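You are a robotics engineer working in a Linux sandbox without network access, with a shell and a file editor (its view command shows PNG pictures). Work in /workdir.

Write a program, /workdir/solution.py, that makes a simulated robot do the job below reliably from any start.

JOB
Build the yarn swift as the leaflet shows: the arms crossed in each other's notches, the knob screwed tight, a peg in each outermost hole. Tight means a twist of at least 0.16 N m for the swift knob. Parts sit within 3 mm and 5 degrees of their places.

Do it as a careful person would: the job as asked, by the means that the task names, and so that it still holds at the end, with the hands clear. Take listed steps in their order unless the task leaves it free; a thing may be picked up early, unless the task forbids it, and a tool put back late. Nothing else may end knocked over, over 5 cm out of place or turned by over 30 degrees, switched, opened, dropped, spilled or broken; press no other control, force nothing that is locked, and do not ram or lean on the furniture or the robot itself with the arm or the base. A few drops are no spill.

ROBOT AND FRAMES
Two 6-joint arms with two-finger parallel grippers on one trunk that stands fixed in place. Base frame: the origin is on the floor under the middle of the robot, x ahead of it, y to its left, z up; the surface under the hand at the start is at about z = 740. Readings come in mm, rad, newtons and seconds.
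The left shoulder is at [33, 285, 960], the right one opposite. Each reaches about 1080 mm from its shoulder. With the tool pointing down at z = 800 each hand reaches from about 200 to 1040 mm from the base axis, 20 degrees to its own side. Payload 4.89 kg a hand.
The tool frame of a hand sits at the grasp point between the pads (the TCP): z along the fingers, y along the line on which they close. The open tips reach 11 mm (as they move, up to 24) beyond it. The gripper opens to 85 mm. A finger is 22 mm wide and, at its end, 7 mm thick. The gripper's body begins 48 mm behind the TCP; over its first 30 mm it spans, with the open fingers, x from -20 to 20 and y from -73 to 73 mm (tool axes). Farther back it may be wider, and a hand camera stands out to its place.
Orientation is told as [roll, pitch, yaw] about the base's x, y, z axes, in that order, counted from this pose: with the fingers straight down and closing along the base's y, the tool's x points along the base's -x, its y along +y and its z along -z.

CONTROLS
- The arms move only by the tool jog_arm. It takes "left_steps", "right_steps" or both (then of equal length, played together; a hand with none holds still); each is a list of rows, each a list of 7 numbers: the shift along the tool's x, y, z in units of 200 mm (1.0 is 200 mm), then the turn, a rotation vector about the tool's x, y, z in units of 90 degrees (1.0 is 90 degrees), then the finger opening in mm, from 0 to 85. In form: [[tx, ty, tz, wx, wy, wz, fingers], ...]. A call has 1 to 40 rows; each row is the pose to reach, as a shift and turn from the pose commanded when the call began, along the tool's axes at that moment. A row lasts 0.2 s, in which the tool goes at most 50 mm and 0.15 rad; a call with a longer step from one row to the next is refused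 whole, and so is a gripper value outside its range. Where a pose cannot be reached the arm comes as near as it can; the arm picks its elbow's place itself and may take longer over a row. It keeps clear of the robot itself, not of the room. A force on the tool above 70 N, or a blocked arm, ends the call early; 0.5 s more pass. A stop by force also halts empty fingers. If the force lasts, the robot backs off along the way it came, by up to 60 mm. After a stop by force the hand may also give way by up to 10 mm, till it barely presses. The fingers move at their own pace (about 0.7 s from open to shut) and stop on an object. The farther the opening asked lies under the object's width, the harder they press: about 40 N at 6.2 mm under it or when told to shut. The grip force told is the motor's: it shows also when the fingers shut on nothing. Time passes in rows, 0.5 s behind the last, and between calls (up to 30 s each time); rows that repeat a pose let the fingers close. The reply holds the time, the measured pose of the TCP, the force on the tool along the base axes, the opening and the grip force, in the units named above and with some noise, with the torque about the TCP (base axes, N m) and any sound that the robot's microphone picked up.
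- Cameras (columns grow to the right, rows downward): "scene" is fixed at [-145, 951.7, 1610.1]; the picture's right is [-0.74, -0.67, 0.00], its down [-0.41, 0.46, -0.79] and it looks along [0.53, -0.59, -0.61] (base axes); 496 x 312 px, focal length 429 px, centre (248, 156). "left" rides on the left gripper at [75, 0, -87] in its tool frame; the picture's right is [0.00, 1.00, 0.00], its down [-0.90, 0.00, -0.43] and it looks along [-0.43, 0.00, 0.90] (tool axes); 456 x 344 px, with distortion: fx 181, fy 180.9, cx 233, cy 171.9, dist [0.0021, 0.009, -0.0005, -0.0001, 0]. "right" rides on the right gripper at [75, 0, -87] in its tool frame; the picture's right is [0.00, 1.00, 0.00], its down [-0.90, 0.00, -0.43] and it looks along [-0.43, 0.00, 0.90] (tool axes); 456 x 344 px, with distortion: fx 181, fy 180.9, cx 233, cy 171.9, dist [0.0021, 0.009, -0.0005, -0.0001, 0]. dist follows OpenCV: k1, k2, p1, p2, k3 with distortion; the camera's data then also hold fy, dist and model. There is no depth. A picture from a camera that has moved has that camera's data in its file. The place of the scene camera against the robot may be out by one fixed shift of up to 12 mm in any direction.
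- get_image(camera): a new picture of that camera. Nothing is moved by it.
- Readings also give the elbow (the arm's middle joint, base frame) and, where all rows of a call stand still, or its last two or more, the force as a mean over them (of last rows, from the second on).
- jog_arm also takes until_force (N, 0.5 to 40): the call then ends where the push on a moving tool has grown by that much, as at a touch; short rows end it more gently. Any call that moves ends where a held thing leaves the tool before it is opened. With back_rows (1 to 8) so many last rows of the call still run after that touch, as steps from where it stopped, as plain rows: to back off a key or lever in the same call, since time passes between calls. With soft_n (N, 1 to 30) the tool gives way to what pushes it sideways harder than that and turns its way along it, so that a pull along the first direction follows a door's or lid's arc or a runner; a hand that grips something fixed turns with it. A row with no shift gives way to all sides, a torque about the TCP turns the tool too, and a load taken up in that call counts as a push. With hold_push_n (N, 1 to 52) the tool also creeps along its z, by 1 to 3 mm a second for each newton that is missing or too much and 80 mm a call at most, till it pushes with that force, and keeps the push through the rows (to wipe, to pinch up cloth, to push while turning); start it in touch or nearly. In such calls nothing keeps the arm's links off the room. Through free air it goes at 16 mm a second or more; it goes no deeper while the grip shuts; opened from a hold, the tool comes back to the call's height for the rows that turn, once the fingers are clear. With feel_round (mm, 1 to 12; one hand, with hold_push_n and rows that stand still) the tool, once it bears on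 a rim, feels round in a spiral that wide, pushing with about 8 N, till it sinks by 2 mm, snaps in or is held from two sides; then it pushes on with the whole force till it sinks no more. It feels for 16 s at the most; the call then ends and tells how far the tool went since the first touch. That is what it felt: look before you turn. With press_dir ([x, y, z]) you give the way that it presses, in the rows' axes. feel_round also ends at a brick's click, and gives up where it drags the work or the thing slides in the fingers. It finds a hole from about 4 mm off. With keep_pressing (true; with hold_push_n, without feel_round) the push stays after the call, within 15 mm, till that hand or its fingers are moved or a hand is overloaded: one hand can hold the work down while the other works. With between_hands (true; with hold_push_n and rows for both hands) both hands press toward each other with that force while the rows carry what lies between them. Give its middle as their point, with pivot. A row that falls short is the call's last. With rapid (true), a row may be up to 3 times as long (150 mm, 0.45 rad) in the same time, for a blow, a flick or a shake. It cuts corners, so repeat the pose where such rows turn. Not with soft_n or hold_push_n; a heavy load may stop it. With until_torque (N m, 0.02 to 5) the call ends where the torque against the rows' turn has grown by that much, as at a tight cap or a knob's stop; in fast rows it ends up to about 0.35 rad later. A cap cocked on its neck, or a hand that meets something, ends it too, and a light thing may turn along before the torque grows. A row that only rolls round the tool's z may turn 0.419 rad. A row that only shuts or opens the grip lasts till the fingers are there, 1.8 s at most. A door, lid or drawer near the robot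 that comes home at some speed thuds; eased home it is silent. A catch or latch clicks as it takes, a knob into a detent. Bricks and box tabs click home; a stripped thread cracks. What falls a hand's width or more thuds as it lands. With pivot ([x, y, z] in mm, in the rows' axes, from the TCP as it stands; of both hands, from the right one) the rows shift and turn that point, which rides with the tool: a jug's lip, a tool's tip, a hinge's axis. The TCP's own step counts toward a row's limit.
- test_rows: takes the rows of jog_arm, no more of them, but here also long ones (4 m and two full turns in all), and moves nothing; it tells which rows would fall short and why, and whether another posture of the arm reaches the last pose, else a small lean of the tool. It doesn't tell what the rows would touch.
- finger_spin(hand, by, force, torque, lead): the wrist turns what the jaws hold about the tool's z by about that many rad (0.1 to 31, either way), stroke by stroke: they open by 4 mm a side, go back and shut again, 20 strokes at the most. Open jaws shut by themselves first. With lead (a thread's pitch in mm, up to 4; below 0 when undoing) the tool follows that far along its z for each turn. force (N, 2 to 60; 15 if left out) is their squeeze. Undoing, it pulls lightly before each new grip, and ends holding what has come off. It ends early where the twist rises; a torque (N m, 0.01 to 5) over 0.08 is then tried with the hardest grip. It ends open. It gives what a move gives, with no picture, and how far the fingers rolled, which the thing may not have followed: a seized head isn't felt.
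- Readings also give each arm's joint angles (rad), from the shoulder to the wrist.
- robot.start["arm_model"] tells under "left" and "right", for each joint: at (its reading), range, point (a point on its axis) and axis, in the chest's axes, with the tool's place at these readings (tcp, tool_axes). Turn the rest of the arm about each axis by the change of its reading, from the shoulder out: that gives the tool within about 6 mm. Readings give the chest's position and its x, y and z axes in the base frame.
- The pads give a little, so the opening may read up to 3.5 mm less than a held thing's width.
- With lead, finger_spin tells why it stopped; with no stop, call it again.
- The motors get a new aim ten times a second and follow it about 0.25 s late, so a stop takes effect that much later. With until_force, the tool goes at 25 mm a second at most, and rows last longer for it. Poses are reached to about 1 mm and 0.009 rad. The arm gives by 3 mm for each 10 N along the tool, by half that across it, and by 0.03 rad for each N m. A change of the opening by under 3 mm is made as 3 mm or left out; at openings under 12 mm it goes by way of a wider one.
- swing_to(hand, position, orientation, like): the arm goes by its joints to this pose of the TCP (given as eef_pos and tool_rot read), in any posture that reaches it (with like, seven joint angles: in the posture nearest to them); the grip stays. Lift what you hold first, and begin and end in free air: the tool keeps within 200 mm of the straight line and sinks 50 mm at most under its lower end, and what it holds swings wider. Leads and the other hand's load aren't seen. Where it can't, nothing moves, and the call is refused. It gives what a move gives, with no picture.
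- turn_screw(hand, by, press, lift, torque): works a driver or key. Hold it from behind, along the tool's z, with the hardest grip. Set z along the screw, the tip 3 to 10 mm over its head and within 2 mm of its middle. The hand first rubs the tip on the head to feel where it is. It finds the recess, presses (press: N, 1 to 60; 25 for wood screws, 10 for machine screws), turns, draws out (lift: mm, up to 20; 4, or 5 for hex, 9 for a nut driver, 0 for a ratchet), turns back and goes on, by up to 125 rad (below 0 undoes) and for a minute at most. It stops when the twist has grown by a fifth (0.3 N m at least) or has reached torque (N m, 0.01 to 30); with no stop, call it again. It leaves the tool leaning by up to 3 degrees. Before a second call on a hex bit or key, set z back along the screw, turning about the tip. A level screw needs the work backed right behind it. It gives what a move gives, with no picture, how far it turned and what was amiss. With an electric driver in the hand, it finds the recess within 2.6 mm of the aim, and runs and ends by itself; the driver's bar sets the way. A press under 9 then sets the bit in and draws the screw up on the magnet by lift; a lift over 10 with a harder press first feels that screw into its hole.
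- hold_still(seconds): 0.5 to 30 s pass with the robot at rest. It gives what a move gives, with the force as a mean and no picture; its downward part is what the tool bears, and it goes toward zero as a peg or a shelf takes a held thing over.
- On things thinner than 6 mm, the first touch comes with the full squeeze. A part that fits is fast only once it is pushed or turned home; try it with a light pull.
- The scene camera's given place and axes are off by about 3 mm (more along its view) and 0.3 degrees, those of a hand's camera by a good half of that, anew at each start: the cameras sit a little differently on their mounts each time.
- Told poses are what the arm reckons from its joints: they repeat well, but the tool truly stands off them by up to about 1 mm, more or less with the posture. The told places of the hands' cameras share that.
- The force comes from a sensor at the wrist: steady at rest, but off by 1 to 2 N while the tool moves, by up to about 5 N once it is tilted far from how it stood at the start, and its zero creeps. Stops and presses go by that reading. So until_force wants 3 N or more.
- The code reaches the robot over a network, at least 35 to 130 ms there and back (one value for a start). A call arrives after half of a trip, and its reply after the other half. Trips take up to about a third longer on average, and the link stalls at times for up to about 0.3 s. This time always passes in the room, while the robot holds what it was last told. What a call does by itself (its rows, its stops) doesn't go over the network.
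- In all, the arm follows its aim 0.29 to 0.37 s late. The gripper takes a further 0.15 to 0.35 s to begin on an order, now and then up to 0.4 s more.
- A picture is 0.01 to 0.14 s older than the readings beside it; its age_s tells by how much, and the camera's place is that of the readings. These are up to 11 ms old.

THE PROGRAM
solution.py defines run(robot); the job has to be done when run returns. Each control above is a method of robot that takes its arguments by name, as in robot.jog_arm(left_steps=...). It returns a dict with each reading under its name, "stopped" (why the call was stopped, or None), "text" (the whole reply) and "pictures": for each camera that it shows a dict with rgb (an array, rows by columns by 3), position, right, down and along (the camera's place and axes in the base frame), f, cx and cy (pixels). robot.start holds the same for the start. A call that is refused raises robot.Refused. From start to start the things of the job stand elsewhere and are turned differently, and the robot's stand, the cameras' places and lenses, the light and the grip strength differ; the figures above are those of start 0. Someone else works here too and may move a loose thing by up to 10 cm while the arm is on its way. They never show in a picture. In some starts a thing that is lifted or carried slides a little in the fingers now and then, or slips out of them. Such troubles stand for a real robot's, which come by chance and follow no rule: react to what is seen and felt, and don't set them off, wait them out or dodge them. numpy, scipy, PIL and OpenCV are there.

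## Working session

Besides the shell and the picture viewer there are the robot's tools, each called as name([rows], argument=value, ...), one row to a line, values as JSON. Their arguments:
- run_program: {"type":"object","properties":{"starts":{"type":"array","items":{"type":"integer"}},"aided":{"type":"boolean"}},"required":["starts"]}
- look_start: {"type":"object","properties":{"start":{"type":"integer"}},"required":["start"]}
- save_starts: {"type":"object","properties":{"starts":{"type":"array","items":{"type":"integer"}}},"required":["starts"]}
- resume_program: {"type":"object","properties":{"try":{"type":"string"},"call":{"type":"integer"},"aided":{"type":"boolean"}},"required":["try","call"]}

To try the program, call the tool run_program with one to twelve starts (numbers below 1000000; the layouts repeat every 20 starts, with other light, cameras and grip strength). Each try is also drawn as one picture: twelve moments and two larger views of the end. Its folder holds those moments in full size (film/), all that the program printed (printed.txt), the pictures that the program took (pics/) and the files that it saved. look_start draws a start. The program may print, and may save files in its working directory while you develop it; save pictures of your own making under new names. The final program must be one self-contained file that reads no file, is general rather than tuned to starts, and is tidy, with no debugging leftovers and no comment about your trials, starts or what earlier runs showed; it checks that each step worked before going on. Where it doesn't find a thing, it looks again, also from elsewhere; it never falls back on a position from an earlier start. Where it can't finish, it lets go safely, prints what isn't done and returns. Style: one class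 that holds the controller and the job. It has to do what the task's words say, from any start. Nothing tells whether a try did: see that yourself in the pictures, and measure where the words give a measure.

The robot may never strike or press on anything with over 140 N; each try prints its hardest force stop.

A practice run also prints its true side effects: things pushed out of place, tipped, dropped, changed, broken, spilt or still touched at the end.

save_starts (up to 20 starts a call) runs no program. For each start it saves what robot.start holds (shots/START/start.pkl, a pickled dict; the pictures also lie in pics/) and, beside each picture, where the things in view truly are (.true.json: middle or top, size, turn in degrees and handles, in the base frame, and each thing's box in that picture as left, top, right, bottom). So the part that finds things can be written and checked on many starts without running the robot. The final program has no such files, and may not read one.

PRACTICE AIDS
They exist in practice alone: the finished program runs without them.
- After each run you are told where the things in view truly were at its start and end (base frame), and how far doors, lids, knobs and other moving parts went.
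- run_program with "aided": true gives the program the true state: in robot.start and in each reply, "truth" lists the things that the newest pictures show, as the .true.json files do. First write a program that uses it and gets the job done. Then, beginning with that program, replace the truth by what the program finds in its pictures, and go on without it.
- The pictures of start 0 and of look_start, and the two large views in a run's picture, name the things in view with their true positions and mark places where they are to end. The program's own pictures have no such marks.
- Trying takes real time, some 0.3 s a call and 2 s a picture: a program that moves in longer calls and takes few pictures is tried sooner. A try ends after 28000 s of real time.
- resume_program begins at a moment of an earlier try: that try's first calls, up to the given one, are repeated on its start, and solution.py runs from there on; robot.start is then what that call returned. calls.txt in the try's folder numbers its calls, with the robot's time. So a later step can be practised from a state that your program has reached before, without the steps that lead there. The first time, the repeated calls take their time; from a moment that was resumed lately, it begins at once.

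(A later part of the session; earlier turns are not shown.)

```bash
        boxes, load, least = gripper_boxes(self.opening[hand] if opening is None else opening), self.load[hand], 100.0
        if load:
            boxes, bulk = gripper_boxes(shape_of(load.name).width), shape_of(load.name).bulk
            hull = np.stack([bulk.min(0), bulk.max(0)], -1)[None]
        for pose in poses:
            near = points[np.linalg.norm(points[:, :2] - pose[:2, 3], axis=1) < 300]
            least = min(least, gap(near, pose, boxes), gap(near, pose @ load.pose, hull) if load else least)
        return least

    def route(self, hand, goal):
        """The lowest way to a pose that keeps clear of all that is known: up, across and down."""
        start, points, best = self.aim[hand], self.obstacles(), (-1, None)
        lowest = max(start[2, 3], goal[2, 3])
        for height in np.arange(lowest, max(lowest + 1, 1090), 20):
            first, last = (raised(pose, height - pose[2, 3]) for pose in (start, goal))
            turned, moved = last.copy(), first.copy()
            turned[:3, 3], moved[:3, 3] = first[:3, 3], last[:3, 3]
            for across in ([first, last], [first, turned, last], [first, moved, last]):
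                room = self.clearance(hand, path(across, 20, 0.1), points)
                if room > best[0]:
                    best = room, across + [goal]
                if room > 14:
                    return best[1]
        return best[1]

    def travel(self, hand, goal, opening=None):
        other = HANDS[1 - HANDS.index(hand)]
        if distance(self.aim[other], self.rest(other)) > 20:
            self.park(other)
        if opening is not None:
            self.opening[hand] = opening
        return self.move(hand, *self.route(hand, goal))

    @staticmethod
    def rest(hand):
        return downward(420, ARM_BASES[hand][1] * 1.2, 1040)

    def park(self, hand):
        self.move(hand, *self.route(hand, self.rest(hand)))

    def best_turn(self, hand, poses, *ignored, opening=None):
        """Of several tool poses, one in reach with room round it that takes little turning."""
        points = self.obstacles(*ignored)

        def merit(pose):
            turning = abs(yaw_of(pose) - yaw_of(self.aim[hand])) + abs(yaw_of(pose))
            return min(self.clearance(hand, [pose], points, opening), 30) - 1.5 * turning

        poses = [pose for pose in poses if self.reaches(hand, pose)]
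        if not poses:
            raise RuntimeError(f"a place is out of the {hand} hand's reach")
        return max(poses, key=merit)

    # ---- seeing

    def look(self, hand):
        picture = self.robot.get_image(camera=hand)["pictures"][hand]
        tool = camera_pose(picture) @ inverse(self.told_mount[hand])
        return make_view(picture, tool, self.mount[hand], self.reading[hand + "_opening"])

    def survey(self, rows=(430, 640), height=1100):
        """Pictures of the whole table from both hands."""
        views = []
        for x in rows:
            for hand, y in (("left", 250), ("right", -280)):
                if not self.load[hand]:
                    goal = downward(x, y, height)
                    self.move(hand, raised(self.aim[hand], max(0, 1040 - self.aim[hand][2, 3])), goal, opening=85)
                    views.append(self.look(hand))
        return views

    def map_table(self, views):
        """Keeps the table's outline, and the places on it that something covers."""
        xs, ys = np.arange(150, 1100, 5.0), np.arange(-900, 900, 5.0)
        bare = np.max([chart([view], "table", TABLE, xs, ys)[0] for view in views], axis=0) > 0.5
        solid = cv2.morphologyEx(bare.astype(np.uint8), cv2.MORPH_OPEN, np.ones((7, 7)))
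        places = lattice(xs, ys, [TABLE])[:, :2].astype(np.float32)
        self.table = cv2.convexHull(places[solid.ravel() > 0])
        self.covered = places[~bare.ravel()]

    def spot(self, views, name, middle=(600, 0), span=(400, 680), z=TABLE, pattern=None, avoid=()):
        """The best match for a thing in the views: its rough pose and the score."""
        shape = shape_of(name)
        found = match(views, pattern or shape.pattern, shape.yaws, middle, np.array(span), z,
                      cell=2.0 if len(shape.yaws) == 1 else 3.0)
        score = found.score.ravel()
        if "leaflet" in self.at and name != "leaflet":
            behind = place(inverse(self.at["leaflet"]), found.places)
            score = score - np.where(np.abs(behind[:, 1]) < 220, 1.0, 0.003 * behind[:, 0]) * (behind[:, 0] > 0)
        for pose in avoid:
            score = score - (np.abs(place(inverse(pose), found.places)[:, :2]) < (90, 28)).all(1)
        for index in np.argsort(-score)[:3000]:
            if cv2.pointPolygonTest(self.table, found.places[index, :2].tolist(), True) > 10:
                return level(*found.places[index], found.yaw.ravel()[index]), score[index]
        return None, 0.0

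    def take_stock(self):
        """Finds everything on the table, from further places too if something is missing."""
        views = []
        for rows, height in (((430, 640), 1100), ((530, 740), 1060), ((360, 600), 1140)):
            views += self.survey(rows, height)
            self.map_table(views)
            self.at, missing = {}, []
            for name in ("leaflet", "foot", "lower", "upper", "block", "board", "bush", "washer", "knob"):
                rival = {"upper": "lower", "board": "block"}.get(name)
                pose, score = self.spot(views, name, z=TABLE + 16 * (name == "washer"),
                                        avoid=[self.at[rival]] if rival in self.at else [])
                if score > 0.5:
                    self.at[name] = pose
                elif name != "board":
                    missing.append(name)
            if not missing:
                break
        else:
            raise RuntimeError("not found: " + ", ".join(missing))
        self.set_pegs(range(4))
        if np.less(*(max(notch_depth(view, self.at[name]) for view in views) for name in ("lower", "upper"))):
            self.at["lower"], self.at["upper"] = self.at["upper"], self.at["lower"]

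    def set_pegs(self, numbers):
        for number in numbers:
            self.at[f"peg {number}"] = level(*place(self.at["block"], (SOCKETS[number], 0, 7)))

    def calibrate(self, hand):
        """Finds how the hand's camera really sits, from views of the foot's rim all round."""
        shape = SHAPES["foot"]
        for _ in range(3):
            self.locate(hand, "foot")
            x, y, _ = self.at["foot"][:3, 3]
            views = []
            for yaw, height, back in ((0, 125, 0), (-1.7, 125, 0), (-1.7, 250, -30), (1.7, 250, 40), (1.7, 125, 0)):
                goal = downward(x, y, TABLE + height, yaw) @ pose_of((back, 0, 0))
                if self.reaches(hand, goal) and self.clearance(hand, [goal], self.obstacles("foot"), 85) > 10:
                    self.travel(hand, goal, opening=85)
                    views.append(self.look(hand))
            edges = [find_edges(view, shape, fit(view, shape, self.at["foot"], (5, 5, 3, 0, 0, 0), 8)[0], 2) for view in views]

            def mount(change):
                return self.told_mount[hand] @ pose_of(change[:3], change[3:6])

            def residuals(change):
                for edge in edges:
                    edge.view.camera = edge.view.tool @ mount(change)
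                return np.concatenate([misses(edge, level(x + change[6], y + change[7], TABLE)) - change[8] for edge in edges])

            change, spread = np.zeros(9), np.array([2, 2, 3, 0.004, 0.004, 0.004, 5, 5, 0.2])
            weight = 0.1 * np.concatenate([edge.weight for edge in edges])
            for tolerance in (5, 1.5):
                change = solve(residuals, weight, spread, change, tolerance)
            if len(views) > 2 and np.percentile(np.abs(residuals(change)), 80) < 0.9:
                self.mount[hand] = mount(change)
                self.at["foot"] = level(x + change[6], y + change[7], TABLE)
                return
        raise RuntimeError(f"the {hand} camera's views of the foot do not agree")

    def grasps(self, name):
        """The tool poses that would hold a thing where it lies."""
        pose, shape = self.at[name], shape_of(name)
        if len(shape.yaws) == 1:
            return [downward(*place(pose, shape.grasp), yaw) for yaw in WRIST_YAWS]
        return [pose @ level(0, 0, 0, flip) @ pose_of(shape.grasp) @ DOWN for flip in (0, np.pi)]

    def respot(self, views, name, span):
        """Looks for a thing round where it was, and notes where it is. Returns whether it was seen."""
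        loose = [number for number in range(4) if f"peg {number}" not in self.done and f"peg {number}" in self.at]
        sought = "block" if name.startswith("peg") else name
        old = self.at[sought]
        rival = {"lower": "upper", "upper": "lower"}.get(name)
        pose, score = self.spot(views, sought, old[:2, 3], span, old[2, 3], avoid=[self.at[rival]] if rival in self.at else [],
                                pattern=block_pattern(SOCKETS[loose]) if sought == "block" else None)
        if score < 0.45:
            return False
        pose = pose @ level(0, 0, 0, np.pi * round((yaw_of(old) - yaw_of(pose)) / np.pi))
        self.at[sought] = pose
        if sought == "block":
            self.set_pegs(loose)
        return True

    def locate(self, hand, name):
        """Finds a thing from above and then from close by. Returns the grasp that the hand ends over."""
        shape = shape_of(name)
        opening = shape.width + 18
        for _ in range(5):
            grasp = self.best_turn(hand, self.grasps(name), name, opening=opening)
            self.travel(hand, raised(grasp, max(110, 900 - grasp[2, 3])), opening=opening)
            if not self.respot([self.look(hand)], name, 130):
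                self.respot(self.survey(), name, 700)
                continue
            grasp = self.best_turn(hand, self.grasps(name), name, opening=opening)
            self.travel(hand, raised(grasp, 75 if name == "foot" else 62 if name.startswith("peg") else 45))
            view = self.look(hand)
            spread = (4, 4, 0 if name == "foot" or name.startswith("peg") else 4, 0, 0, 0.03 * (len(shape.yaws) > 1))
            pose, quality = fit(view, shape, self.at[name], spread, 7)
            print(name, "located", np.round(pose[:3, 3], 1), round(quality, 2))
            if quality < 0.5:
                continue
            support = min((TABLE, TABLE + 8, TABLE + 16), key=lambda z: abs(z - pose[2, 3]))
            if spread[2] and abs(support - pose[2, 3]) < 4:
                eye = view.camera[:3, 3]
                pose[:3, 3] += (pose[:3, 3] - eye) * (support - pose[2, 3]) / (pose[2, 3] - eye[2])
                pose = fit(view, shape, pose, (2, 2, 0) + spread[3:], 3)[0]
            self.at[name] = pose
            return min(self.grasps(name), key=lambda other: abs(yaw_of(other) - yaw_of(grasp)))
        raise RuntimeError(f"the {name} was not found")

    # ---- handling

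    def hand_for(self, name, usual):
        order = sorted(HANDS, key=lambda hand: hand != usual)
        return next((hand for hand in order if any(self.reaches(hand, raised(pose, 110)) for pose in self.grasps(name))), usual)

    def holds(self, hand):
        return self.load[hand] and abs(self.reading[hand + "_opening"] - shape_of(self.load[hand].name).width + 1) < 4

    def pick(self, hand, name):
        for _ in range(4):
            grasp = self.locate(hand, name)
            self.move(hand, raised(grasp, self.aim[hand][2, 3] - grasp[2, 3]))
            if self.feel(hand, grasp, force=6) < 2.5:
                self.move(hand, opening=0)
                pose = inverse(self.measured(hand)) @ self.at[name]
                pose[1, 3] = 0
                self.load[hand] = Record(name=name, pose=pose_of(pose[:3, 3], turn_of(inverse(grasp) @ self.at[name])))
                if self.holds(hand):
                    del self.at[name]
                    return
                self.load[hand] = None
            self.move(hand, opening=shape_of(name).width + 18)
            self.move(hand, raised(self.aim[hand], 60))
        raise RuntimeError(f"the {name} could not be grasped")

    def release(self, hand):
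        load, self.load[hand] = self.load[hand], None
        pose = self.measured(hand) @ load.pose
        self.at[load.name] = pose
        self.move(hand, opening=shape_of(load.name).width + 18)
        self.move(hand, raised(self.aim[hand], 65))

    def check_load(self, hand, view):
        """Updates where the load sits in the fingers and masks it in the view."""
        load, shape = self.load[hand], shape_of(self.load[hand].name)
        pose, quality = fit(view, shape, view.tool @ load.pose, (0.5, 0.3, 0.5, 0.003, 0.008, 0.003), 3, view.tool)
        loose, better = fit(view, shape, view.tool @ load.pose, (4, 0.3, 4, 0.003, 0.1, 0.003), 7, view.tool)
        print(load.name, "in hand", np.round((inverse(view.tool) @ pose)[:3, 3] - load.pose[:3, 3], 2), round(quality, 2),
              np.round((inverse(view.tool) @ loose)[:3, 3] - load.pose[:3, 3], 2), round(better, 2))
        if better > quality + 0.12:
            pose = loose
        load.pose = inverse(view.tool) @ pose
        cover(view, shape.pieces, pose)

    def find_foot(self, hand, view):
        """Measures the foot in a view, past what sits on it; looks further if it has been moved."""
        for _ in range(3):
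            for name in set(SEATS) & set(self.done):
                cover(view, SHAPES[name].pieces, self.at[name])
            pose, quality = fit(view, SHAPES["foot"], self.at["foot"], (3, 3, 0, 0, 0, 0), 6)
            print("foot seen", np.round(pose[:2, 3], 1), round(quality, 2))
            if quality > 0.5:
                self.shift_swift(pose)
                return
            self.move(hand, raised(self.aim[hand], max(0, 980 - self.aim[hand][2, 3])))
            view = self.look(hand)
            pose, score = self.spot([view], "foot", self.at["foot"][:2, 3], 150)
            if score > 0.3:
                self.shift_swift(pose)
        raise RuntimeError("the foot was not found again")

    def shift_swift(self, foot):
        shift = pose_of(foot[:3, 3] - self.at["foot"][:3, 3])
        for name in {"foot", *self.done} & set(self.at):
            self.at[name] = shift @ self.at[name]

    def find_arm(self, view, name):
        """Measures how far an arm on the spindle has turned."""
        x, y, z = self.at["foot"][:3, 3]
        pose, quality = fit(view, SHAPES[name], level(x, y, z + SEATS[name], yaw_of(self.at[name])), (0.7, 0.7, 0.4, 0.003, 0.006, 0.06), 8)
        print(name, "seen", np.round(pose[:3, 3], 1), np.round(np.degrees(turn_of(pose)), 2), round(quality, 2))
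        if quality > 0.5:
            self.at[name] = pose
        return quality > 0.5

    def insert(self, hand, seats, refresh, height, overshoot):
        """Lowers the load onto one of its seats from a height, aiming anew by `refresh` for each try."""
        for _ in range(6):
            load = self.load[hand]
            goal = self.best_turn(hand, [seat @ inverse(load.pose) for seat in seats()], "foot", *self.done)
            self.travel(hand, raised(goal, height))
            if not self.holds(hand):
                return False
            view = self.look(hand)
            self.check_load(hand, view)
            refresh(view)
            goal = min((seat @ inverse(load.pose) for seat in seats()), key=lambda pose: abs(yaw_of(pose) - yaw_of(goal)))
            print("correction", np.round(raised(goal, height)[:3, 3] - self.aim[hand][:3, 3], 1))
            if distance(raised(goal, height), self.aim[hand]) > 5:
                continue
            self.move(hand, raised(goal, height))
            short = self.feel(hand, raised(goal, -overshoot))
            print("short", round(short - overshoot, 1), self.reading[hand + "_ft_force"], self.reading["stopped"])
            if short < overshoot + 1.5:
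                return True
            self.move(hand, raised(self.aim[hand], height + overshoot - short), stride=10)
        raise RuntimeError(f"the {self.load[hand].name} would not go into its place")

    # ---- the steps

    def plan(self, movable):
        """Chooses the foot's place and the lower arm's direction so that the cross has room."""
        here = self.at["foot"][:2, 3]
        steps = np.arange(-260, 261, 10) if movable else [0]
        sites = here + lattice(steps, steps, [0])[:, :2]
        moves = np.linalg.norm(sites - here, axis=1)
        cost = 25 * (moves > 0) + 0.15 * moves
        covered = self.covered[np.linalg.norm(self.covered - here, axis=1) > 82]
        for index in np.flatnonzero(moves):
            cost[index] += 4 * max(0, 100 - np.linalg.norm(covered - sites[index], axis=1).min())
        cost += 4 * (np.linalg.norm(sites - ARM_BASES["left"], axis=1) - REACH[1] + 50).clip(0)

        def crowding(name, margin, direction):
            points = place(self.at[name], shape_of(name).bulk)
            points = points[np.abs(points[:, 2] - TABLE - 60) < 10] if name == "leaflet" else points
            points = np.unique(np.round(points[:, :2] / 10), axis=0) * 10
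            offset = points - sites[:, None]
            along, across = np.abs(offset @ direction), offset @ (-direction[1], direction[0])
            return (margin - np.hypot((along - 165).clip(0), across).min(1)).clip(0)

        margins = {"leaflet": 55, "knob": 55, "washer": 55, **{f"peg {number}": 65 for number in range(4)}}
        yaws = np.radians(np.arange(0, 180, 5))
        directions = np.c_[np.cos(yaws), np.sin(yaws)]
        bars = np.array([sum(2 * crowding(name, margin, direction) for name, margin in margins.items())
                         + sum(3 * (np.linalg.norm(sites + side * PEG_RADIUS * direction - ARM_BASES["right"], axis=1) - REACH[1] + 10).clip(0)
                               for side in (-1, 1)) for direction in directions])
        total = cost + bars + np.roll(bars, len(yaws) // 2, axis=0) + [3 * crowding("upper", 45, direction) for direction in directions]
        turn, site = np.unravel_index(total.argmin(), total.shape)
        print("plan", np.round(here), np.round(sites[site]), np.degrees(yaws[turn]), round(total.min(), 1))
        return sites[site], yaws[turn]

    def stand_foot(self):
        self.calibrate("left")
        for _ in range(3):
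            site, _ = self.plan(movable=True)
            if np.linalg.norm(site - self.at["foot"][:2, 3]) < 5:
                break
            self.covered = self.covered[np.linalg.norm(self.covered - self.at["foot"][:2, 3], axis=1) > 82]
            self.pick("left", "foot")
            goal = self.best_turn("left", [level(*site, TABLE, yaw) @ inverse(self.load["left"].pose) for yaw in WRIST_YAWS])
            self.travel("left", raised(goal, 6))
            print("foot carried", self.reading["left_opening"], self.reading["left_ft_force"], self.reading["stopped"])
            self.feel("left", raised(goal, -1), force=8)
            self.release("left")
            self.locate("left", "foot")
            if np.linalg.norm(site - self.at["foot"][:2, 3]) < 15:
                break
        self.calibrate("right")

    def thread_on(self, name):
        """Puts a part over the spindle."""
        hand = self.hand_for(name, "left" if name in ("lower", "upper") else "right")
        yaw = self.plan(movable=False)[1] if name == "lower" else None

        def seats():
            yaws = WRIST_YAWS
            if name in ("lower", "upper"):
                yaws = (yaw if name == "lower" else yaw_of(self.at["lower"]) + np.pi / 2) + np.array([0, np.pi])
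            return [level(*self.at["foot"][:2, 3], TABLE + SEATS[name], turn) for turn in yaws]

        def refresh(view):
            self.find_foot(hand, view)
            if name == "upper":
                self.find_arm(view, "lower")

        self.pick(hand, name)
        if not self.insert(hand, seats, refresh, SPINDLE_TOP + 6 - SEATS[name], 2):
            raise RuntimeError(f"the {name} slipped out")
        if name == "knob":
            self.screw_down(hand)
        self.release(hand)

    def screw_down(self, hand):
        start, rolled = self.aim[hand], 0.0
        while rolled < 60:
            self.reading = self.robot.finger_spin(hand=hand, by=8.4, force=15, torque=KNOB_TORQUE, lead=THREAD_PITCH)
            self.aim[hand], self.opening[hand] = self.measured(hand), self.reading[hand + "_opening"]
            rolled += self.reading["fingers rolled"]
            print("spin", round(rolled, 1), self.reading[hand + "_eef_pos"], self.reading[hand + "_tool_rot"], self.reading["stopped"])
            if self.reading["stopped"]:
                return
            self.move(hand, downward(*start[:2, 3], self.aim[hand][2, 3], yaw_of(self.aim[hand])))
        raise RuntimeError("the knob did not get tight")

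    def set_peg(self, name, carrier, side):
        hand = "right"

        def seats():
            return [level(*place(self.at[carrier], (side * PEG_RADIUS, 0, 18 - PEG_DEPTH)), yaw) for yaw in WRIST_YAWS]

        def refresh(view):
            for other in self.done:
                if other in self.at and other not in ("foot", "bush", carrier):
                    cover(view, shape_of(other).pieces, self.at[other])
            self.find_arm(view, carrier)

        self.pick(hand, name)
        self.move(hand, raised(self.aim[hand], 24), stride=8)
        if not self.insert(hand, seats, refresh, PEG_DEPTH + 9, -0.5):
            raise RuntimeError(f"the {name} slipped out")
        self.release(hand)

    def build(self):
        steps = ["foot", "bush", "lower", "upper", "washer", "knob", *(f"peg {number}" for number in range(4))]
        try:
            self.take_stock()
            self.stand_foot()
            self.done.append("foot")
            for name in SEATS:
                self.thread_on(name)
                self.done.append(name)
            holes = [(carrier, side) for carrier in ("lower", "upper") for side in (-1, 1)]
            holes.sort(key=lambda hole: -np.linalg.norm(place(self.at[hole[0]], (hole[1] * PEG_RADIUS, 0, 0)) - self.at["block"][:3, 3]))
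            for name, hole in zip(steps[-4:], holes):
                self.set_peg(name, *hole)
                self.done.append(name)
        except (RuntimeError, self.robot.Refused) as trouble:
            print(f"Stopped: {trouble}. Not done:", ", ".join(step for step in steps if step not in self.done))
        for hand in HANDS:
            self.park(hand)


def run(robot):
    SwiftBuilder(robot).build()
E
cat > dev/hook.py <<'E'


# ======== dev hooks
import pickle as _pk, traceback as _tb
class _Dev(SwiftBuilder):
    n = 0
    def look(self, hand):
        r = self.robot.get_image(camera=hand); picture = r["pictures"][hand]
        tool = camera_pose(picture) @ inverse(self.told_mount[hand])
        _Dev.n += 1
        pic = dict(picture); pic['rgb'] = cv2.imencode('.png', picture['rgb'])[1]
        who = '/'.join(f.name for f in _tb.extract_stack()[:-1] if f.name in dir(SwiftBuilder) and f.name != 'build')
        _pk.dump(dict(pic=pic, tool=tool, mount=self.mount[hand], told=self.told_mount[hand], hand=hand, opening=self.reading[hand + '_opening'], truth=r.get('truth'),
                      at=dict(self.at), load=self.load[hand] and dict(vars(self.load[hand])), done=list(self.done), who=who, t=self.reading['t'], aim=self.aim[hand]), open(f'v{_Dev.n:03d}.pkl', 'wb'))
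        print(f'[v{_Dev.n} {hand[0]} t={self.reading["t"]} call={self.robot.calls}]', end=' ')
        return make_view(picture, tool, self.mount[hand], self.reading[hand + "_opening"])
class _Rob:
    def __init__(self, r): self._r = r; self.calls = 0; self.start = r.start; self.Refused = r.Refused
    def __getattr__(self, k):
        f = getattr(self._r, k)
        def g(**kw):
            self.calls += 1; out = f(**kw)
            if out.get('stopped') and 'until_force' not in kw or out.get('sound') or 'sound' in out['text'] or 'short' in out['text']:
                print('  !!', self.calls, k, 't', out.get('t'), [l for l in out['text'].split('\n') if not l.startswith(('left_', 'right_', 't:', 'chest', 'left joints', 'right joints', 'truth'))])
            return out
        return g
def run(robot):
    import io, contextlib
    with open('log.txt', 'w', buffering=1) as f, contextlib.redirect_stdout(f):
        b = _Dev(_Rob(robot))
        try: b.build()
        except Exception: _tb.print_exc(file=f)
        print('END t', b.reading['t'], b.done)
    print(''.join(open('log.txt').readlines()[-2:])[-300:])
E
cat > mk.sh <<'E'
#!/bin/sh
cd /workdir; cat src/a_head.py src/b_shapes.py src/c_job.py > solution.py
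[ "$1" = dev ] && cat dev/hook.py >> solution.py
python3 -m py_compile solution.py && wc -l solution.py
E
chmod +x mk.sh; ./mk.sh dev
cat > dev/t_plan.py <<'E'
import sys; exec(open('/workdir/dev/tv.py').read()); exec(open('/workdir/src/c_job.py').read())
import time
ims=[]
for st in map(int,sys.argv[1:]):
    vs=[loadv(f) for f in sorted(glob.glob(f'/workdir/dev/sv/{st}/*.pkl'))]
    b=SwiftBuilder.__new__(SwiftBuilder); b.survey=lambda *a:vs; b.done=[]; b.at={}
    t0=time.time(); b.take_stock(); t1=time.time()
    tr={}
    for v in vs:
        for t in v.truth or []: tr[t['name']+(str(t['tilt']) if 'arm' in t['name'] else '')]=t['centre'][:2]
    nm={'foot':'swift foot','bush':'bearing bush','washer':'brass washer','knob':'swift knob','lower':'swift arm0','upper':'swift arm180','block':'yarn peg block'}
    print(st,{k:round(np.linalg.norm(b.at[k][:2,3]-tr[n])) for k,n in nm.items() if n in tr and np.linalg.norm(b.at[k][:2,3]-tr[n])>8},[round(max(notch_depth(v,b.at[n]) for v in vs),2) for n in('lower','upper')],end=' ')
    site,yaw=b.plan(True)
    xs,ys=np.arange(200,950,3.),np.arange(-650,650,3.)
    P=lattice(xs,ys,[745]).reshape(len(xs),len(ys),3); tot=0; W=1e-6
    for v in vs:
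        px=project(v,P); w=sample(v.clear,px)*(300/np.linalg.norm(P-v.camera[:3,3],axis=-1))**4; tot=tot+w[...,None]*sample(v.rgb,px); W=W+w
    im=(tot/W[...,None]).astype(np.uint8)
    uv=lambda p:(int((p[1]+650)/3),int((p[0]-200)/3))
    for k,p in b.at.items():
        if not k.startswith('peg'): cv2.putText(im,k[:2],uv(p[:2,3]),0,.35,(255,255,255))
    cv2.line(im,uv(place(b.at['leaflet'],(0,-210,0))),uv(place(b.at['leaflet'],(0,210,0))),(0,0,255))
    cv2.circle(im,uv(site),24,(255,0,0))
    for a,c in((yaw,(255,0,0)),(yaw+np.pi/2,(255,255,0))):
        d=180*np.array([np.cos(a),np.sin(a)]); cv2.line(im,uv(site-d),uv(site+d),c,2)
    cv2.putText(im,str(st),(3,14),0,.5,(255,0,0)); ims.append(im)
print(t1-t0,time.time()-t1)
sheet(ims,4)
E
python3 dev/t_plan.py $(seq 0 19)
```

```text
941 solution.py
0 {} [np.float32(0.14), np.float32(0.01)] plan [540. 150.] [520. 140.] 5.0 28.4
1 {'upper': 8} [np.float32(0.18), np.float32(0.01)] plan [562. 130.] [542. 110.] 85.0 30.6
2 {} [np.float32(0.12), np.float32(0.05)] plan [686. -20.] [666. -20.] 80.0 28.0
3 {} [np.float32(0.12), np.float32(0.01)] plan [620. 180.] [510. 150.] 5.0 42.1
4 {} [np.float32(0.25), np.float32(0.01)] plan [640. 232.] [560. 102.] 0.0 47.9
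5 {} [np.float32(0.14), np.float32(0.01)] plan [576.  28.] [576.  28.] 0.0 0.0
6 {} [np.float32(0.26), np.float32(0.01)] plan [450.  66.] [450.  66.] 0.0 0.0
7 {} [np.float32(0.21), np.float32(0.01)] plan [636.  46.] [606.  36.] 75.0 29.7
8 {} [np.float32(0.31), np.float32(0.0)] plan [448. 168.] [448. 168.] 0.0 0.0
9 {} [np.float32(0.24), np.float32(0.01)] plan [648.   8.] [608. -12.] 25.0 31.7
10 {} [np.float32(0.19), np.float32(0.01)] plan [748. 138.] [588.  78.] 0.0 50.6
11 {} [np.float32(0.21), np.float32(0.02)] plan [634.  62.] [604.  52.] 0.0 29.7
12 {} [np.float32(0.15), np.float32(0.01)] plan [754.  48.] [544. 108.] 0.0 57.8
13 {} [np.float32(0.34), np.float32(0.01)] plan [488.  -6.] [488.  -6.] 0.0 0.0
14 {} [np.float32(0.13), np.float32(0.01)] plan [376.  68.] [376.  68.] 0.0 0.0
15 {} [np.float32(0.35), np.float32(0.01)] plan [490. -94.] [490. -94.] 25.0 0.0
16 {} [np.float32(0.12), np.float32(0.01)] plan [420. 166.] [420. 166.] 0.0 0.0
17 {} [np.float32(0.25), np.float32(0.01)] plan [586. 118.] [546. 118.] 5.0 31.8
18 {} [np.float32(0.22), np.float32(0.01)] plan [ 658. -112.] [ 658. -112.] 55.0 0.0
19 {} [np.float32(0.16), np.float32(0.02)] plan [586. -48.] [586. -48.] 0.0 0.0
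6.5919106006622314 2.559627056121826
```

View /workdir/dev/a.png

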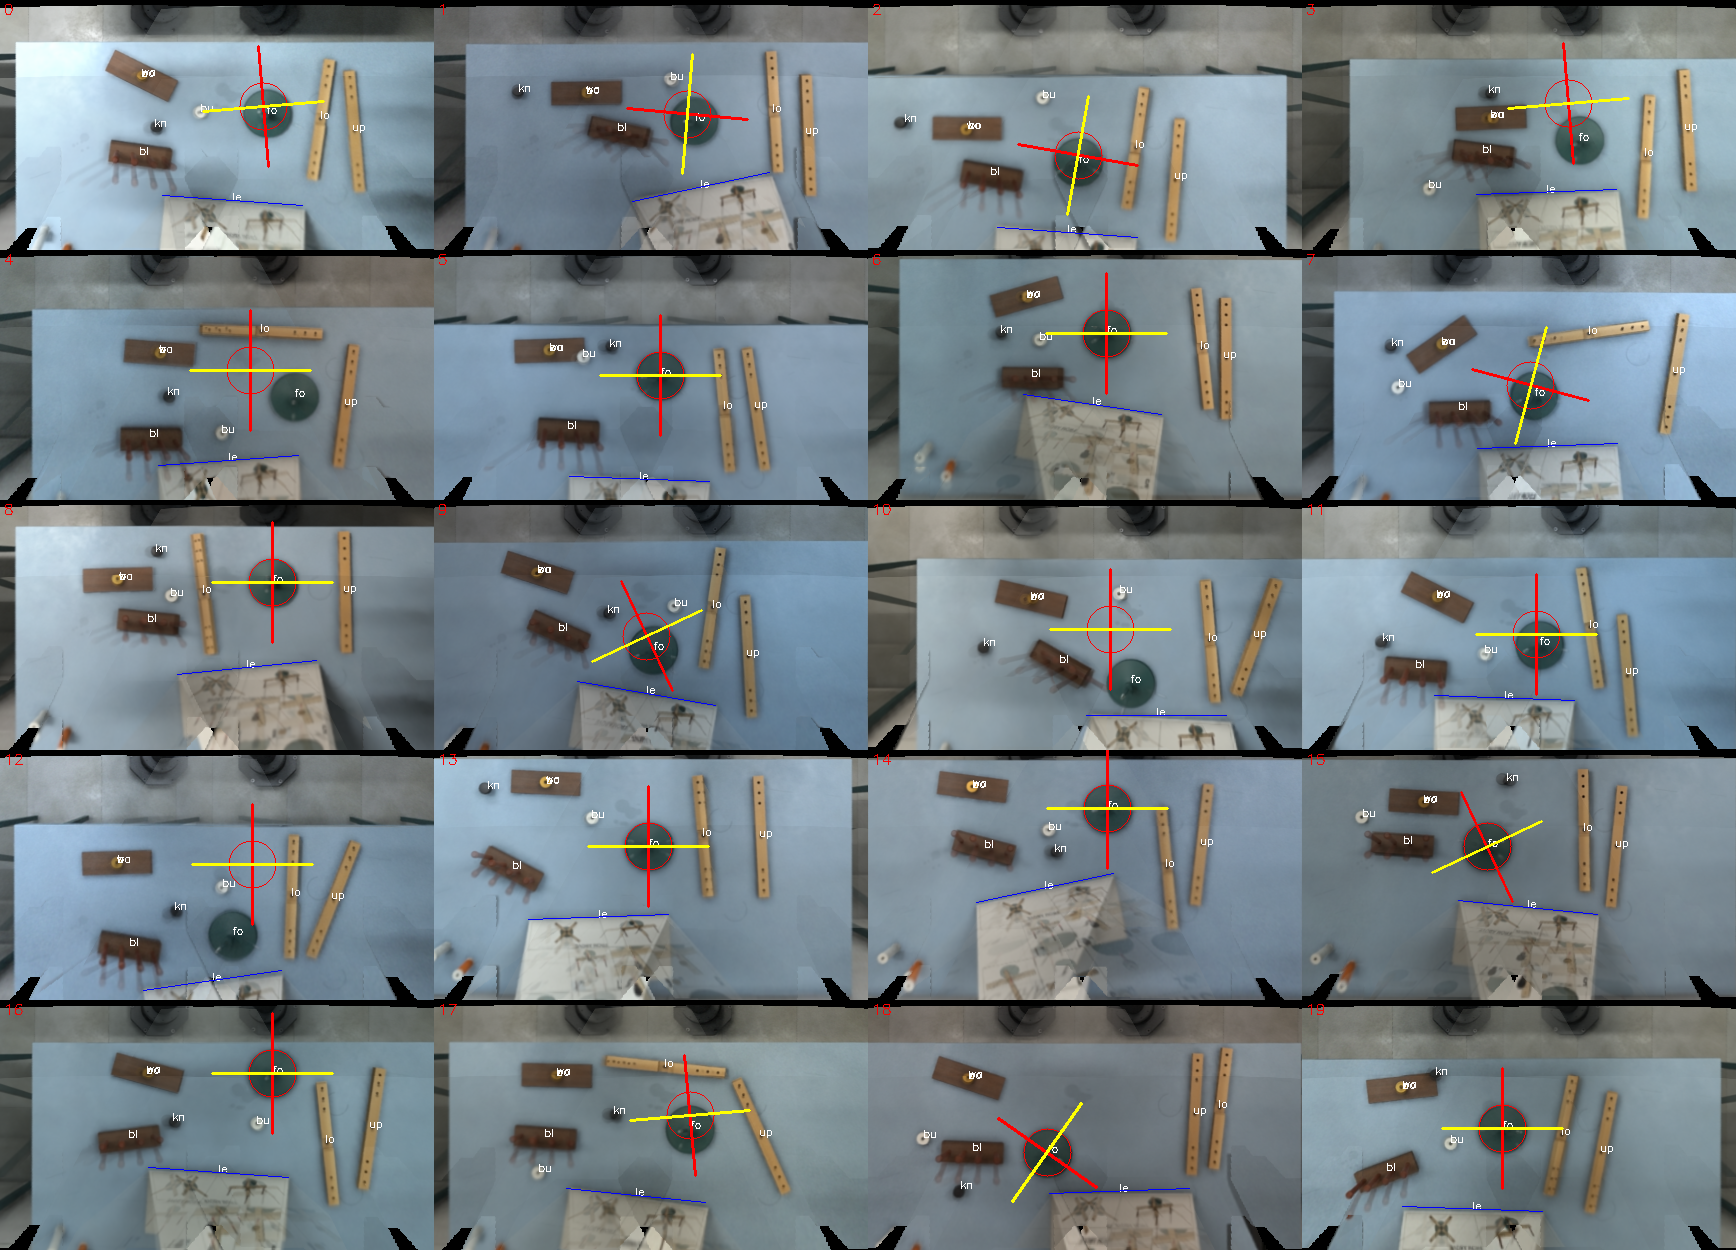

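run_program(starts=[4,5,13], aided=true)

```text
start 4: the program ran to its end; ended at 343 s after 189 calls; force stops 0; side effects: none; picture: runs/010_start4/film.png
truly, at the start (base frame, mm): swift foot middle [645.0, 231.0, 786.0], turned 169.0 degrees; bearing bush middle [750.0, 13.0, 746.0], turned -160.0 degrees; swift arm middle [448.0, 131.0, 749.0], turned 87.0 degrees; swift arm middle [668.0, 381.0, 749.0], turned -7.0 degrees; brass washer middle [507.0, -173.0, 758.0], turned -94.0 degrees; yarn peg middle [764.0, -132.0, 799.0], turned -90.0 degrees; yarn peg middle [763.0, -177.0, 799.0], turned -90.0 degrees; yarn peg middle [763.0, -222.0, 799.0], turned -90.0 degrees; yarn peg middle [763.0, -267.0, 799.0], turned -90.0 degrees; swift knob middle [636.0, -148.0, 754.0], turned 127.0 degrees; fittings board middle [507.0, -173.0, 748.0], turned -94.0 degrees; yarn peg block middle [763.0, -200.0, 751.0], turned -90.0 degrees; leaflet middle [935.0, 38.0, 873.0], turned -86.0 degrees
truly, at the end (base frame, mm): swift foot middle [566.0, 102.0, 786.0], turned 170.0 degrees; swift arm middle [566.0, 102.0, 806.0], turned 0.0 degrees; swift arm middle [565.0, 102.0, 806.0], turned -91.0 degrees; brass washer middle [566.0, 102.0, 817.0], turned -102.0 degrees; yarn peg middle [405.0, 101.0, 851.0], turned -75.0 degrees; yarn peg middle [725.0, 102.0, 851.0], turned -108.0 degrees; yarn peg middle [653.0, -51.0, 748.0], turned -136.0 degrees; yarn peg middle [566.0, 263.0, 851.0], turned -168.0 degrees; swift knob middle [422.0, 163.0, 755.0], turned 15.0 degrees
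short 1.4 [0.7, 1.5, 2.1] None
END t 342.8 ['foot', 'bush', 'lower', 'upper', 'washer', 'knob', 'peg 0', 'peg 1', 'peg 2', 'peg 3']

start 5: the program ran to its end; ended at 308 s after 178 calls; force stops 0; side effects: hw knob on the floor; picture: runs/010_start5/film.png
truly, at the start (base frame, mm): swift foot middle [578.0, 30.0, 786.0], turned -164.0 degrees; bearing bush middle [520.0, -204.0, 754.0], turned -54.0 degrees; swift arm middle [675.0, 221.0, 749.0], turned -175.0 degrees; swift arm middle [672.0, 313.0, 749.0], turned 8.0 degrees; brass washer middle [501.0, -303.0, 758.0], turned -88.0 degrees; yarn peg middle [742.0, -180.0, 799.0], turned -93.0 degrees; yarn peg middle [739.0, -225.0, 799.0], turned -93.0 degrees; yarn peg middle [737.0, -270.0, 799.0], turned -93.0 degrees; yarn peg middle [734.0, -315.0, 799.0], turned -93.0 degrees; swift knob middle [489.0, -123.0, 754.0], turned 84.0 degrees; fittings board middle [501.0, -303.0, 748.0], turned -88.0 degrees; yarn peg block middle [738.0, -247.0, 751.0], turned -93.0 degrees
truly, at the end (base frame, mm): swift foot middle [578.0, 30.0, 786.0], turned -164.0 degrees; swift arm middle [578.0, 30.0, 806.0], turned 180.0 degrees; swift arm middle [578.0, 30.0, 806.0], turned 89.0 degrees; yarn peg middle [575.0, -130.0, 851.0], turned -112.0 degrees; yarn peg middle [738.0, 30.0, 851.0], turned -84.0 degrees; yarn peg middle [581.0, 190.0, 851.0], turned -161.0 degrees; swift knob middle [230.0, -358.0, 14.0], turned -164.0 degrees; fittings board middle [501.0, -303.0, 748.0], turned -88.0 degrees
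short 0.8 [0.0, -0.1, 0.2] None
END t 308.2 ['foot', 'bush', 'lower', 'upper', 'washer', 'knob', 'peg 0', 'peg 1', 'peg 2', 'peg 3']

start 13: the program ran to its end; ended at 195 s after 122 calls; force stops 0; side effects: none; picture: runs/010_start13/film.png
truly, at the start (base frame, mm): swift foot middle [491.0, -3.0, 786.0], turned -74.0 degrees; bearing bush middle [405.0, -177.0, 746.0], turned -39.0 degrees; swift arm middle [458.0, 159.0, 749.0], turned 5.0 degrees; swift arm middle [460.0, 330.0, 749.0], turned 3.0 degrees; brass washer middle [300.0, -316.0, 758.0], turned -92.0 degrees; yarn peg middle [588.0, -355.0, 799.0], turned -117.0 degrees; yarn peg middle [568.0, -395.0, 799.0], turned -117.0 degrees; yarn peg middle [547.0, -435.0, 799.0], turned -117.0 degrees; yarn peg middle [526.0, -475.0, 799.0], turned -117.0 degrees; swift knob middle [318.0, -492.0, 754.0], turned 27.0 degrees; leaflet middle [802.0, -152.0, 873.0], turned -88.0 degrees; yarn peg block middle [557.0, -415.0, 751.0], turned -117.0 degrees; cotton reel middle [796.0, -620.0, 768.0], turned -90.0 degrees
truly, at the end (base frame, mm): swift foot middle [491.0, -3.0, 786.0], turned -74.0 degrees; bearing bush middle [491.0, -4.0, 791.0], turned -38.0 degrees; swift arm middle [491.0, -3.0, 806.0], turned 0.0 degrees; swift arm middle [490.0, -3.0, 806.0], turned 90.0 degrees; brass washer middle [300.0, -316.0, 758.0], turned -92.0 degrees; yarn peg middle [588.0, -355.0, 799.0], turned -117.0 degrees; yarn peg middle [568.0, -395.0, 799.0], turned -117.0 degrees; yarn peg middle [547.0, -435.0, 799.0], turned -117.0 degrees; yarn peg middle [526.0, -475.0, 799.0], turned -117.0 degrees; swift knob middle [318.0, -492.0, 754.0], turned 27.0 degrees; yarn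 peg block middle [557.0, -415.0, 751.0], turned -117.0 degrees; fittings board middle [300.0, -316.0, 748.0], turned -92.0 degrees
Stopped: the washer could not be grasped. Not done: washer, knob, peg 0, peg 1, peg 2, peg 3
END t 195.3 ['foot', 'bush', 'lower', 'upper']
```

```bash
cd /workdir; cut -c1-200 runs/010_start4/log.txt; echo; tail -32 runs/010_start5/log.txt | cut -c1-200; echo; tail -12 runs/010_start13/log.txt | cut -c1-200
```

```text
[v1 l t=2.3 call=2] [v2 r t=4.4 call=4] [v3 l t=6.5 call=6] [v4 r t=8.6 call=8] [v5 l t=21.8 call=11] [v6 l t=23.3 call=13] foot located [641.1 232.2 740. ] 1.0
[v7 l t=25.2 call=15] [v8 l t=29.1 call=17] [v9 l t=31.0 call=19] [v10 l t=37.7 call=21] [v11 l t=39.6 call=23] plan [645. 231.] [565. 101.] 0.0 47.9
[v12 l t=46.5 call=25] [v13 l t=48.1 call=27] foot located [645.4 231.5 740. ] 1.0
foot carried 27.5 [0.9, 0.6, -15.2] None
[v14 l t=62.5 call=36] [v15 l t=64.0 call=38] foot located [565.8 102.5 740.2] 1.0
[v16 r t=72.5 call=41] [v17 r t=73.9 call=43] foot located [566.3 102.1 740.2] 1.0
[v18 r t=76.0 call=45] [v19 r t=80.1 call=47] [v20 r t=82.0 call=49] [v21 r t=88.7 call=51] [v22 r t=90.5 call=53] [v23 r t=94.8 call=55] [v24 r t=96.5 call=57] bush located [749.9  14.7 738.1] 0.9
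[v25 r t=105.5 call=62] bush in hand [0.41 0.59 0.43] 0.83 [-0.41  0.26  1.9 ] 0.49
foot seen [565.3 103.1] 1.0
correction [ 0.5 -0.6  0.5]
short 34.2 [-0.4, -0.9, 0.3] stopped in row 7 (right hand): the force on the tool changed by as much as was asked; the commanded pose now lies on the row's line, as far along as the tool got
[v26 r t=111.6 call=67] bush in hand [-0.04  0.18  0.17] 0.83 [-0.31  0.14  0.58] 0.55
foot seen [565.2 103.2] 1.0
correction [-0.2 -0.1  0. ]
short 33.6 [0.8, -0.3, -0.4] stopped in row 7 (right hand): the force on the tool changed by as much as was asked; the commanded pose now lies on the row's line, as far along as the tool got
[v27 r t=118.0 call=72] bush in hand [-0.08  0.06  0.11] 0.83 [-0.48  0.06  0.65] 0.57
foot seen [565.2 103.2] 1.0
correction [-0.1 -0.1  0.1]
short -0.5 [1.0, -0.2, 0.4] stopped in row 12 (right hand): the force on the tool changed by as much as was asked; the commanded pose now lies on the row's line, as far along as the tool got
plan [565. 103.] [565. 103.] 0.0 0.0
[v28 l t=134.6 call=79] [v29 l t=137.1 call=81] lower located [447.9 131.9 738.8] 1.0
[v30 l t=147.3 call=86] lower in hand [0.28 0.45 0.17] 0.9 [0.59 0.46 1.81] 0.97
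foot seen [565.6 102.7] 1.0
correction [ 0.6 -1.   0. ]
short 0.2 [0.7, -0.7, 1.1] stopped in row 9 (left hand): the force on the tool changed by as much as was asked; the commanded pose now lies on the row's line, as far along as the tool got
[v31 l t=156.7 call=92] [v32 l t=159.2 call=94] upper located [668.7 381.7 739. ] 0.99
[v33 l t=169.4 call=99] upper in hand [-0.53  0.28  0.06] 0.91 [-1.18  0.28  0.81] 0.95
foot seen [566.  102.4] 1.0
lower seen [566.  102.4 797. ] [0.   0.   0.11] 0.0
correction [0.1 0.4 0.1]
short -0.3 [0.2, 0.2, 1.2] stopped in row 9 (left hand): the force on the tool changed by as much as was asked; the commanded pose now lies on the row's line, as far along as the tool got
[v34 r t=184.0 call=106] [v35 r t=185.7 call=108] washer located [ 508.2 -172.1  753.7] 0.81
[v36 r t=194.2 call=113] washer in hand [0.41 0.31 0.27] 0.45 [-0.02  0.32  1.04] 0.45
foot seen [565.3 103.3] 0.99
correction [-0.3  0.5  0.4]
short 0.0 [0.8, 0.1, 0.7] stopped in row 6 (right hand): the force on the tool changed by as much as was asked; the commanded pose now lies on the row's line, as far along as the tool got
[v37 r t=202.7 call=119] [v38 r t=204.4 call=121] knob located [ 637.7 -146.5  737.3] 0.97
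[v39 r t=213.3 call=126] knob in hand [0.12 0.16 0.28] 0.62 [-2.93  0.35  3.63] 0.76
foot seen [565.3 103.2] 1.0
correction [-2.1 -0.4  3.7]
short 0.6 [0.7, -0.2, 0.7] stopped in row 3 (right hand): the force on the tool changed by as much as was asked; the commanded pose now lies on the row's line, as far along as the tool got
  !! 129 finger_spin t 238.0 ['fingers rolled: 2.094', 'strokes: 2', 'stopped: the grip shut on nothing']
spin 2.1 [564.3, 102.4, 865.6] [0.011, 0.01, 1.045] the grip shut on nothing
[v40 r t=244.3 call=133] [v41 r t=246.3 call=135] peg 0 located [ 763.3 -266.   747. ] 0.64
[v42 r t=261.0 call=141] peg 0 in hand [0.35 0.51 0.08] 0.81 [-0.23  0.61  2.32] 0.97
upper seen [565.1 103.4 796.8] [-7.000e-02  5.000e-02  8.989e+01] 0.99
correction [-0.1  0.1  2.3]
short 1.4 [1.3, -0.1, -0.2] None
[v43 r t=270.4 call=147] [v44 r t=275.9 call=149] peg 1 located [ 764.6 -131.8  747. ] 0.66
[v45 r t=287.7 call=155] peg 1 in hand [0.22 0.48 0.06] 0.71 [-0.38  0.55  1.75] 0.91
lower seen [565.1 103.  797. ] [-0.   -0.1  -0.08] 0.96
correction [-0.7 -0.4  2.2]
short 0.8 [1.0, 0.1, -0.1] None
[v46 r t=296.4 call=161] [v47 r t=299.7 call=163] peg 2 located [ 763.2 -175.6  747. ] 0.65
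[v48 r t=310.8 call=169] peg 2 in hand [-0.14  0.35  0.  ] 0.4 [-2.02  0.48  1.06] 0.76
lower seen [564.7 103.6 796.8] [-0.    0.06 -0.33] 0.99
correction [-0.9  0.1  0.7]
short 1.4 [2.1, -0.1, 0.9] None
[v49 r t=318.9 call=175] [v50 r t=321.2 call=177] peg 3 located [ 762.9 -219.6  747. ] 0.58
[v51 r t=331.7 call=183] peg 3 in hand [-0.28  0.28  0.12] 0.47 [-3.64  0.44  0.21] 0.75
upper seen [565.3 102.8 797. ] [ 1.e-02 -3.e-02  9.e+01] 1.0
correction [ 0.2  0.2 -0.2]
short 1.4 [0.7, 1.5, 2.1] None
END t 342.8 ['foot', 'bush', 'lower', 'upper', 'washer', 'knob', 'peg 0', 'peg 1', 'peg 2', 'peg 3']

[v34 r t=177.8 call=106] knob in hand [ 0.26 -0.17  0.35] 0.67 [-2.89 -0.25  3.33] 0.88
foot seen [577.7  29.3] 1.0
correction [-1.2  0.1  3.3]
short 1.2 [0.1, -0.3, 0.8] stopped in row 3 (right hand): the force on the tool changed by as much as was asked; the commanded pose now lies on the row's line, as far along as the tool got
  !! 109 finger_spin t 202.8 ['heard: thud, thud', 'fingers rolled: 2.094', 'strokes: 2', 'stopped: the grip shut on nothing']
spin 2.1 [576.9, 29.5, 865.0] [0.025, 0.015, 1.045] the grip shut on nothing
[v35 r t=208.7 call=113] [v36 r t=210.8 call=115] peg 0 located [ 734.4 -315.4  747. ] 0.58
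[v37 r t=222.9 call=121] peg 0 in hand [-0.17 -0.4   0.51] 0.91 [-1.16 -0.41  0.96] 0.97
upper seen [577.8  29.5 796.9] [-5.000e-02  9.000e-02  9.017e+01] 0.99
correction [-0.7  0.8  0.4]
short 1.5 [-0.2, -0.6, -0.3] None
[v38 r t=232.1 call=127] [v39 r t=234.3 call=129] peg 1 located [ 737.1 -270.3  747. ] 0.6
[v40 r t=246.0 call=135] peg 1 in hand [-0.13 -0.38  0.03] 0.7 [-0.97 -0.35  0.14] 0.73
lower seen [577.7  29.2 797. ] [ 0.   -0.02  0.22] 0.97
correction [-0.  -0.1  0.2]
short 1.7 [-0.2, -0.6, 0.5] None
[v41 r t=251.9 call=140] peg 1 in hand [ 0.16 -0.19  0.05] 0.67 [ 0.32 -0.19  0.03] 0.71
lower seen [577.9  29.3 797. ] [-0.    0.02  0.13] 1.0
correction [0.2 0.3 0.1]
short 1.0 [0.0, -0.7, -0.2] None
[v42 r t=261.5 call=146] [v43 r t=263.5 call=148] peg 2 located [ 738.2 -225.2  747. ] 0.57
[v44 r t=274.3 call=154] peg 2 in hand [ 0.28 -0.44  0.09] 0.82 [-0.23 -0.45  1.45] 0.91
lower seen [577.5  29.9 796.8] [-0.01  0.16  0.09] 0.99
correction [-0.1  0.2 -0.3]
short 1.1 [-0.1, -0.5, 0.5] None
[v45 r t=282.0 call=160] [v46 r t=284.0 call=162] peg 3 located [ 739.4 -179.4  747. ] 0.3
[v47 r t=285.8 call=164] [v48 r t=288.0 call=166] peg 3 located [ 740.2 -179.5  747. ] 0.61
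[v49 r t=297.9 call=172] peg 3 in hand [-0.12 -0.39  0.03] 0.84 [-1.24 -0.42  1.09] 0.9
upper seen [578.2  29.3 797. ] [ 2.000e-02 -1.000e-02  9.032e+01] 0.99
correction [ 1.1  0.1 -0.2]
short 0.8 [0.0, -0.1, 0.2] None
END t 308.2 ['foot', 'bush', 'lower', 'upper', 'washer', 'knob', 'peg 0', 'peg 1', 'peg 2', 'peg 3']

  !! 101 jog_arm t 169.8 ['left hand out of reach, approached as far as the arm can: row 1 (row 1: the arm would meet the other arm; short by 0.0 mm and 0.105 rad)']
  !! 102 jog_arm t 170.8 ['left hand out of reach, approached as far as the arm can: row 1 (row 1: the arm would meet the other arm; short by 5.0 mm and 0.0 rad)']
  !! 105 jog_arm t 175.0 ['left hand out of reach, approached as far as the arm can: row 5 (row 5: the arm would meet the other arm; short by 25.0 mm and 0.0 rad)']
[v34 l t=175.0 call=106]   !! 107 jog_arm t 176.3 ['left hand out of reach, approached as far as the arm can: row 2 (row 2: the arm would meet the other arm; short by 34.0 mm and 0.0 rad)']
[v35 l t=176.3 call=108] washer located [ 300.1 -317.1  752.5] 1.0
  !! 110 jog_arm t 178.7 ['left hand out of reach, approached as far as the arm can: row 1 (row 1: the arm would meet the other arm; short by 4.0 mm and 0.0 rad)']
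  !! 113 jog_arm t 182.5 ['left hand out of reach, approached as far as the arm can: row 3 (row 3: the arm would meet the other arm; short by 26.0 mm and 0.0 rad)']
[v36 l t=182.5 call=114]   !! 115 jog_arm t 183.9 ['left hand out of reach, approached as far as the arm can: row 2 (row 2: the arm would meet the other arm; short by 32.0 mm and 0.0 rad)']
[v37 l t=183.9 call=116] washer located [ 300.2 -317.   752.7] 1.0
  !! 118 jog_arm t 186.2 ['left hand out of reach, approached as far as the arm can: row 1 (row 1: the arm would meet the other arm; short by 4.0 mm and 0.0 rad)']
Stopped: the washer could not be grasped. Not done: washer, knob, peg 0, peg 1, peg 2, peg 3
END t 195.3 ['foot', 'bush', 'lower', 'upper']
```

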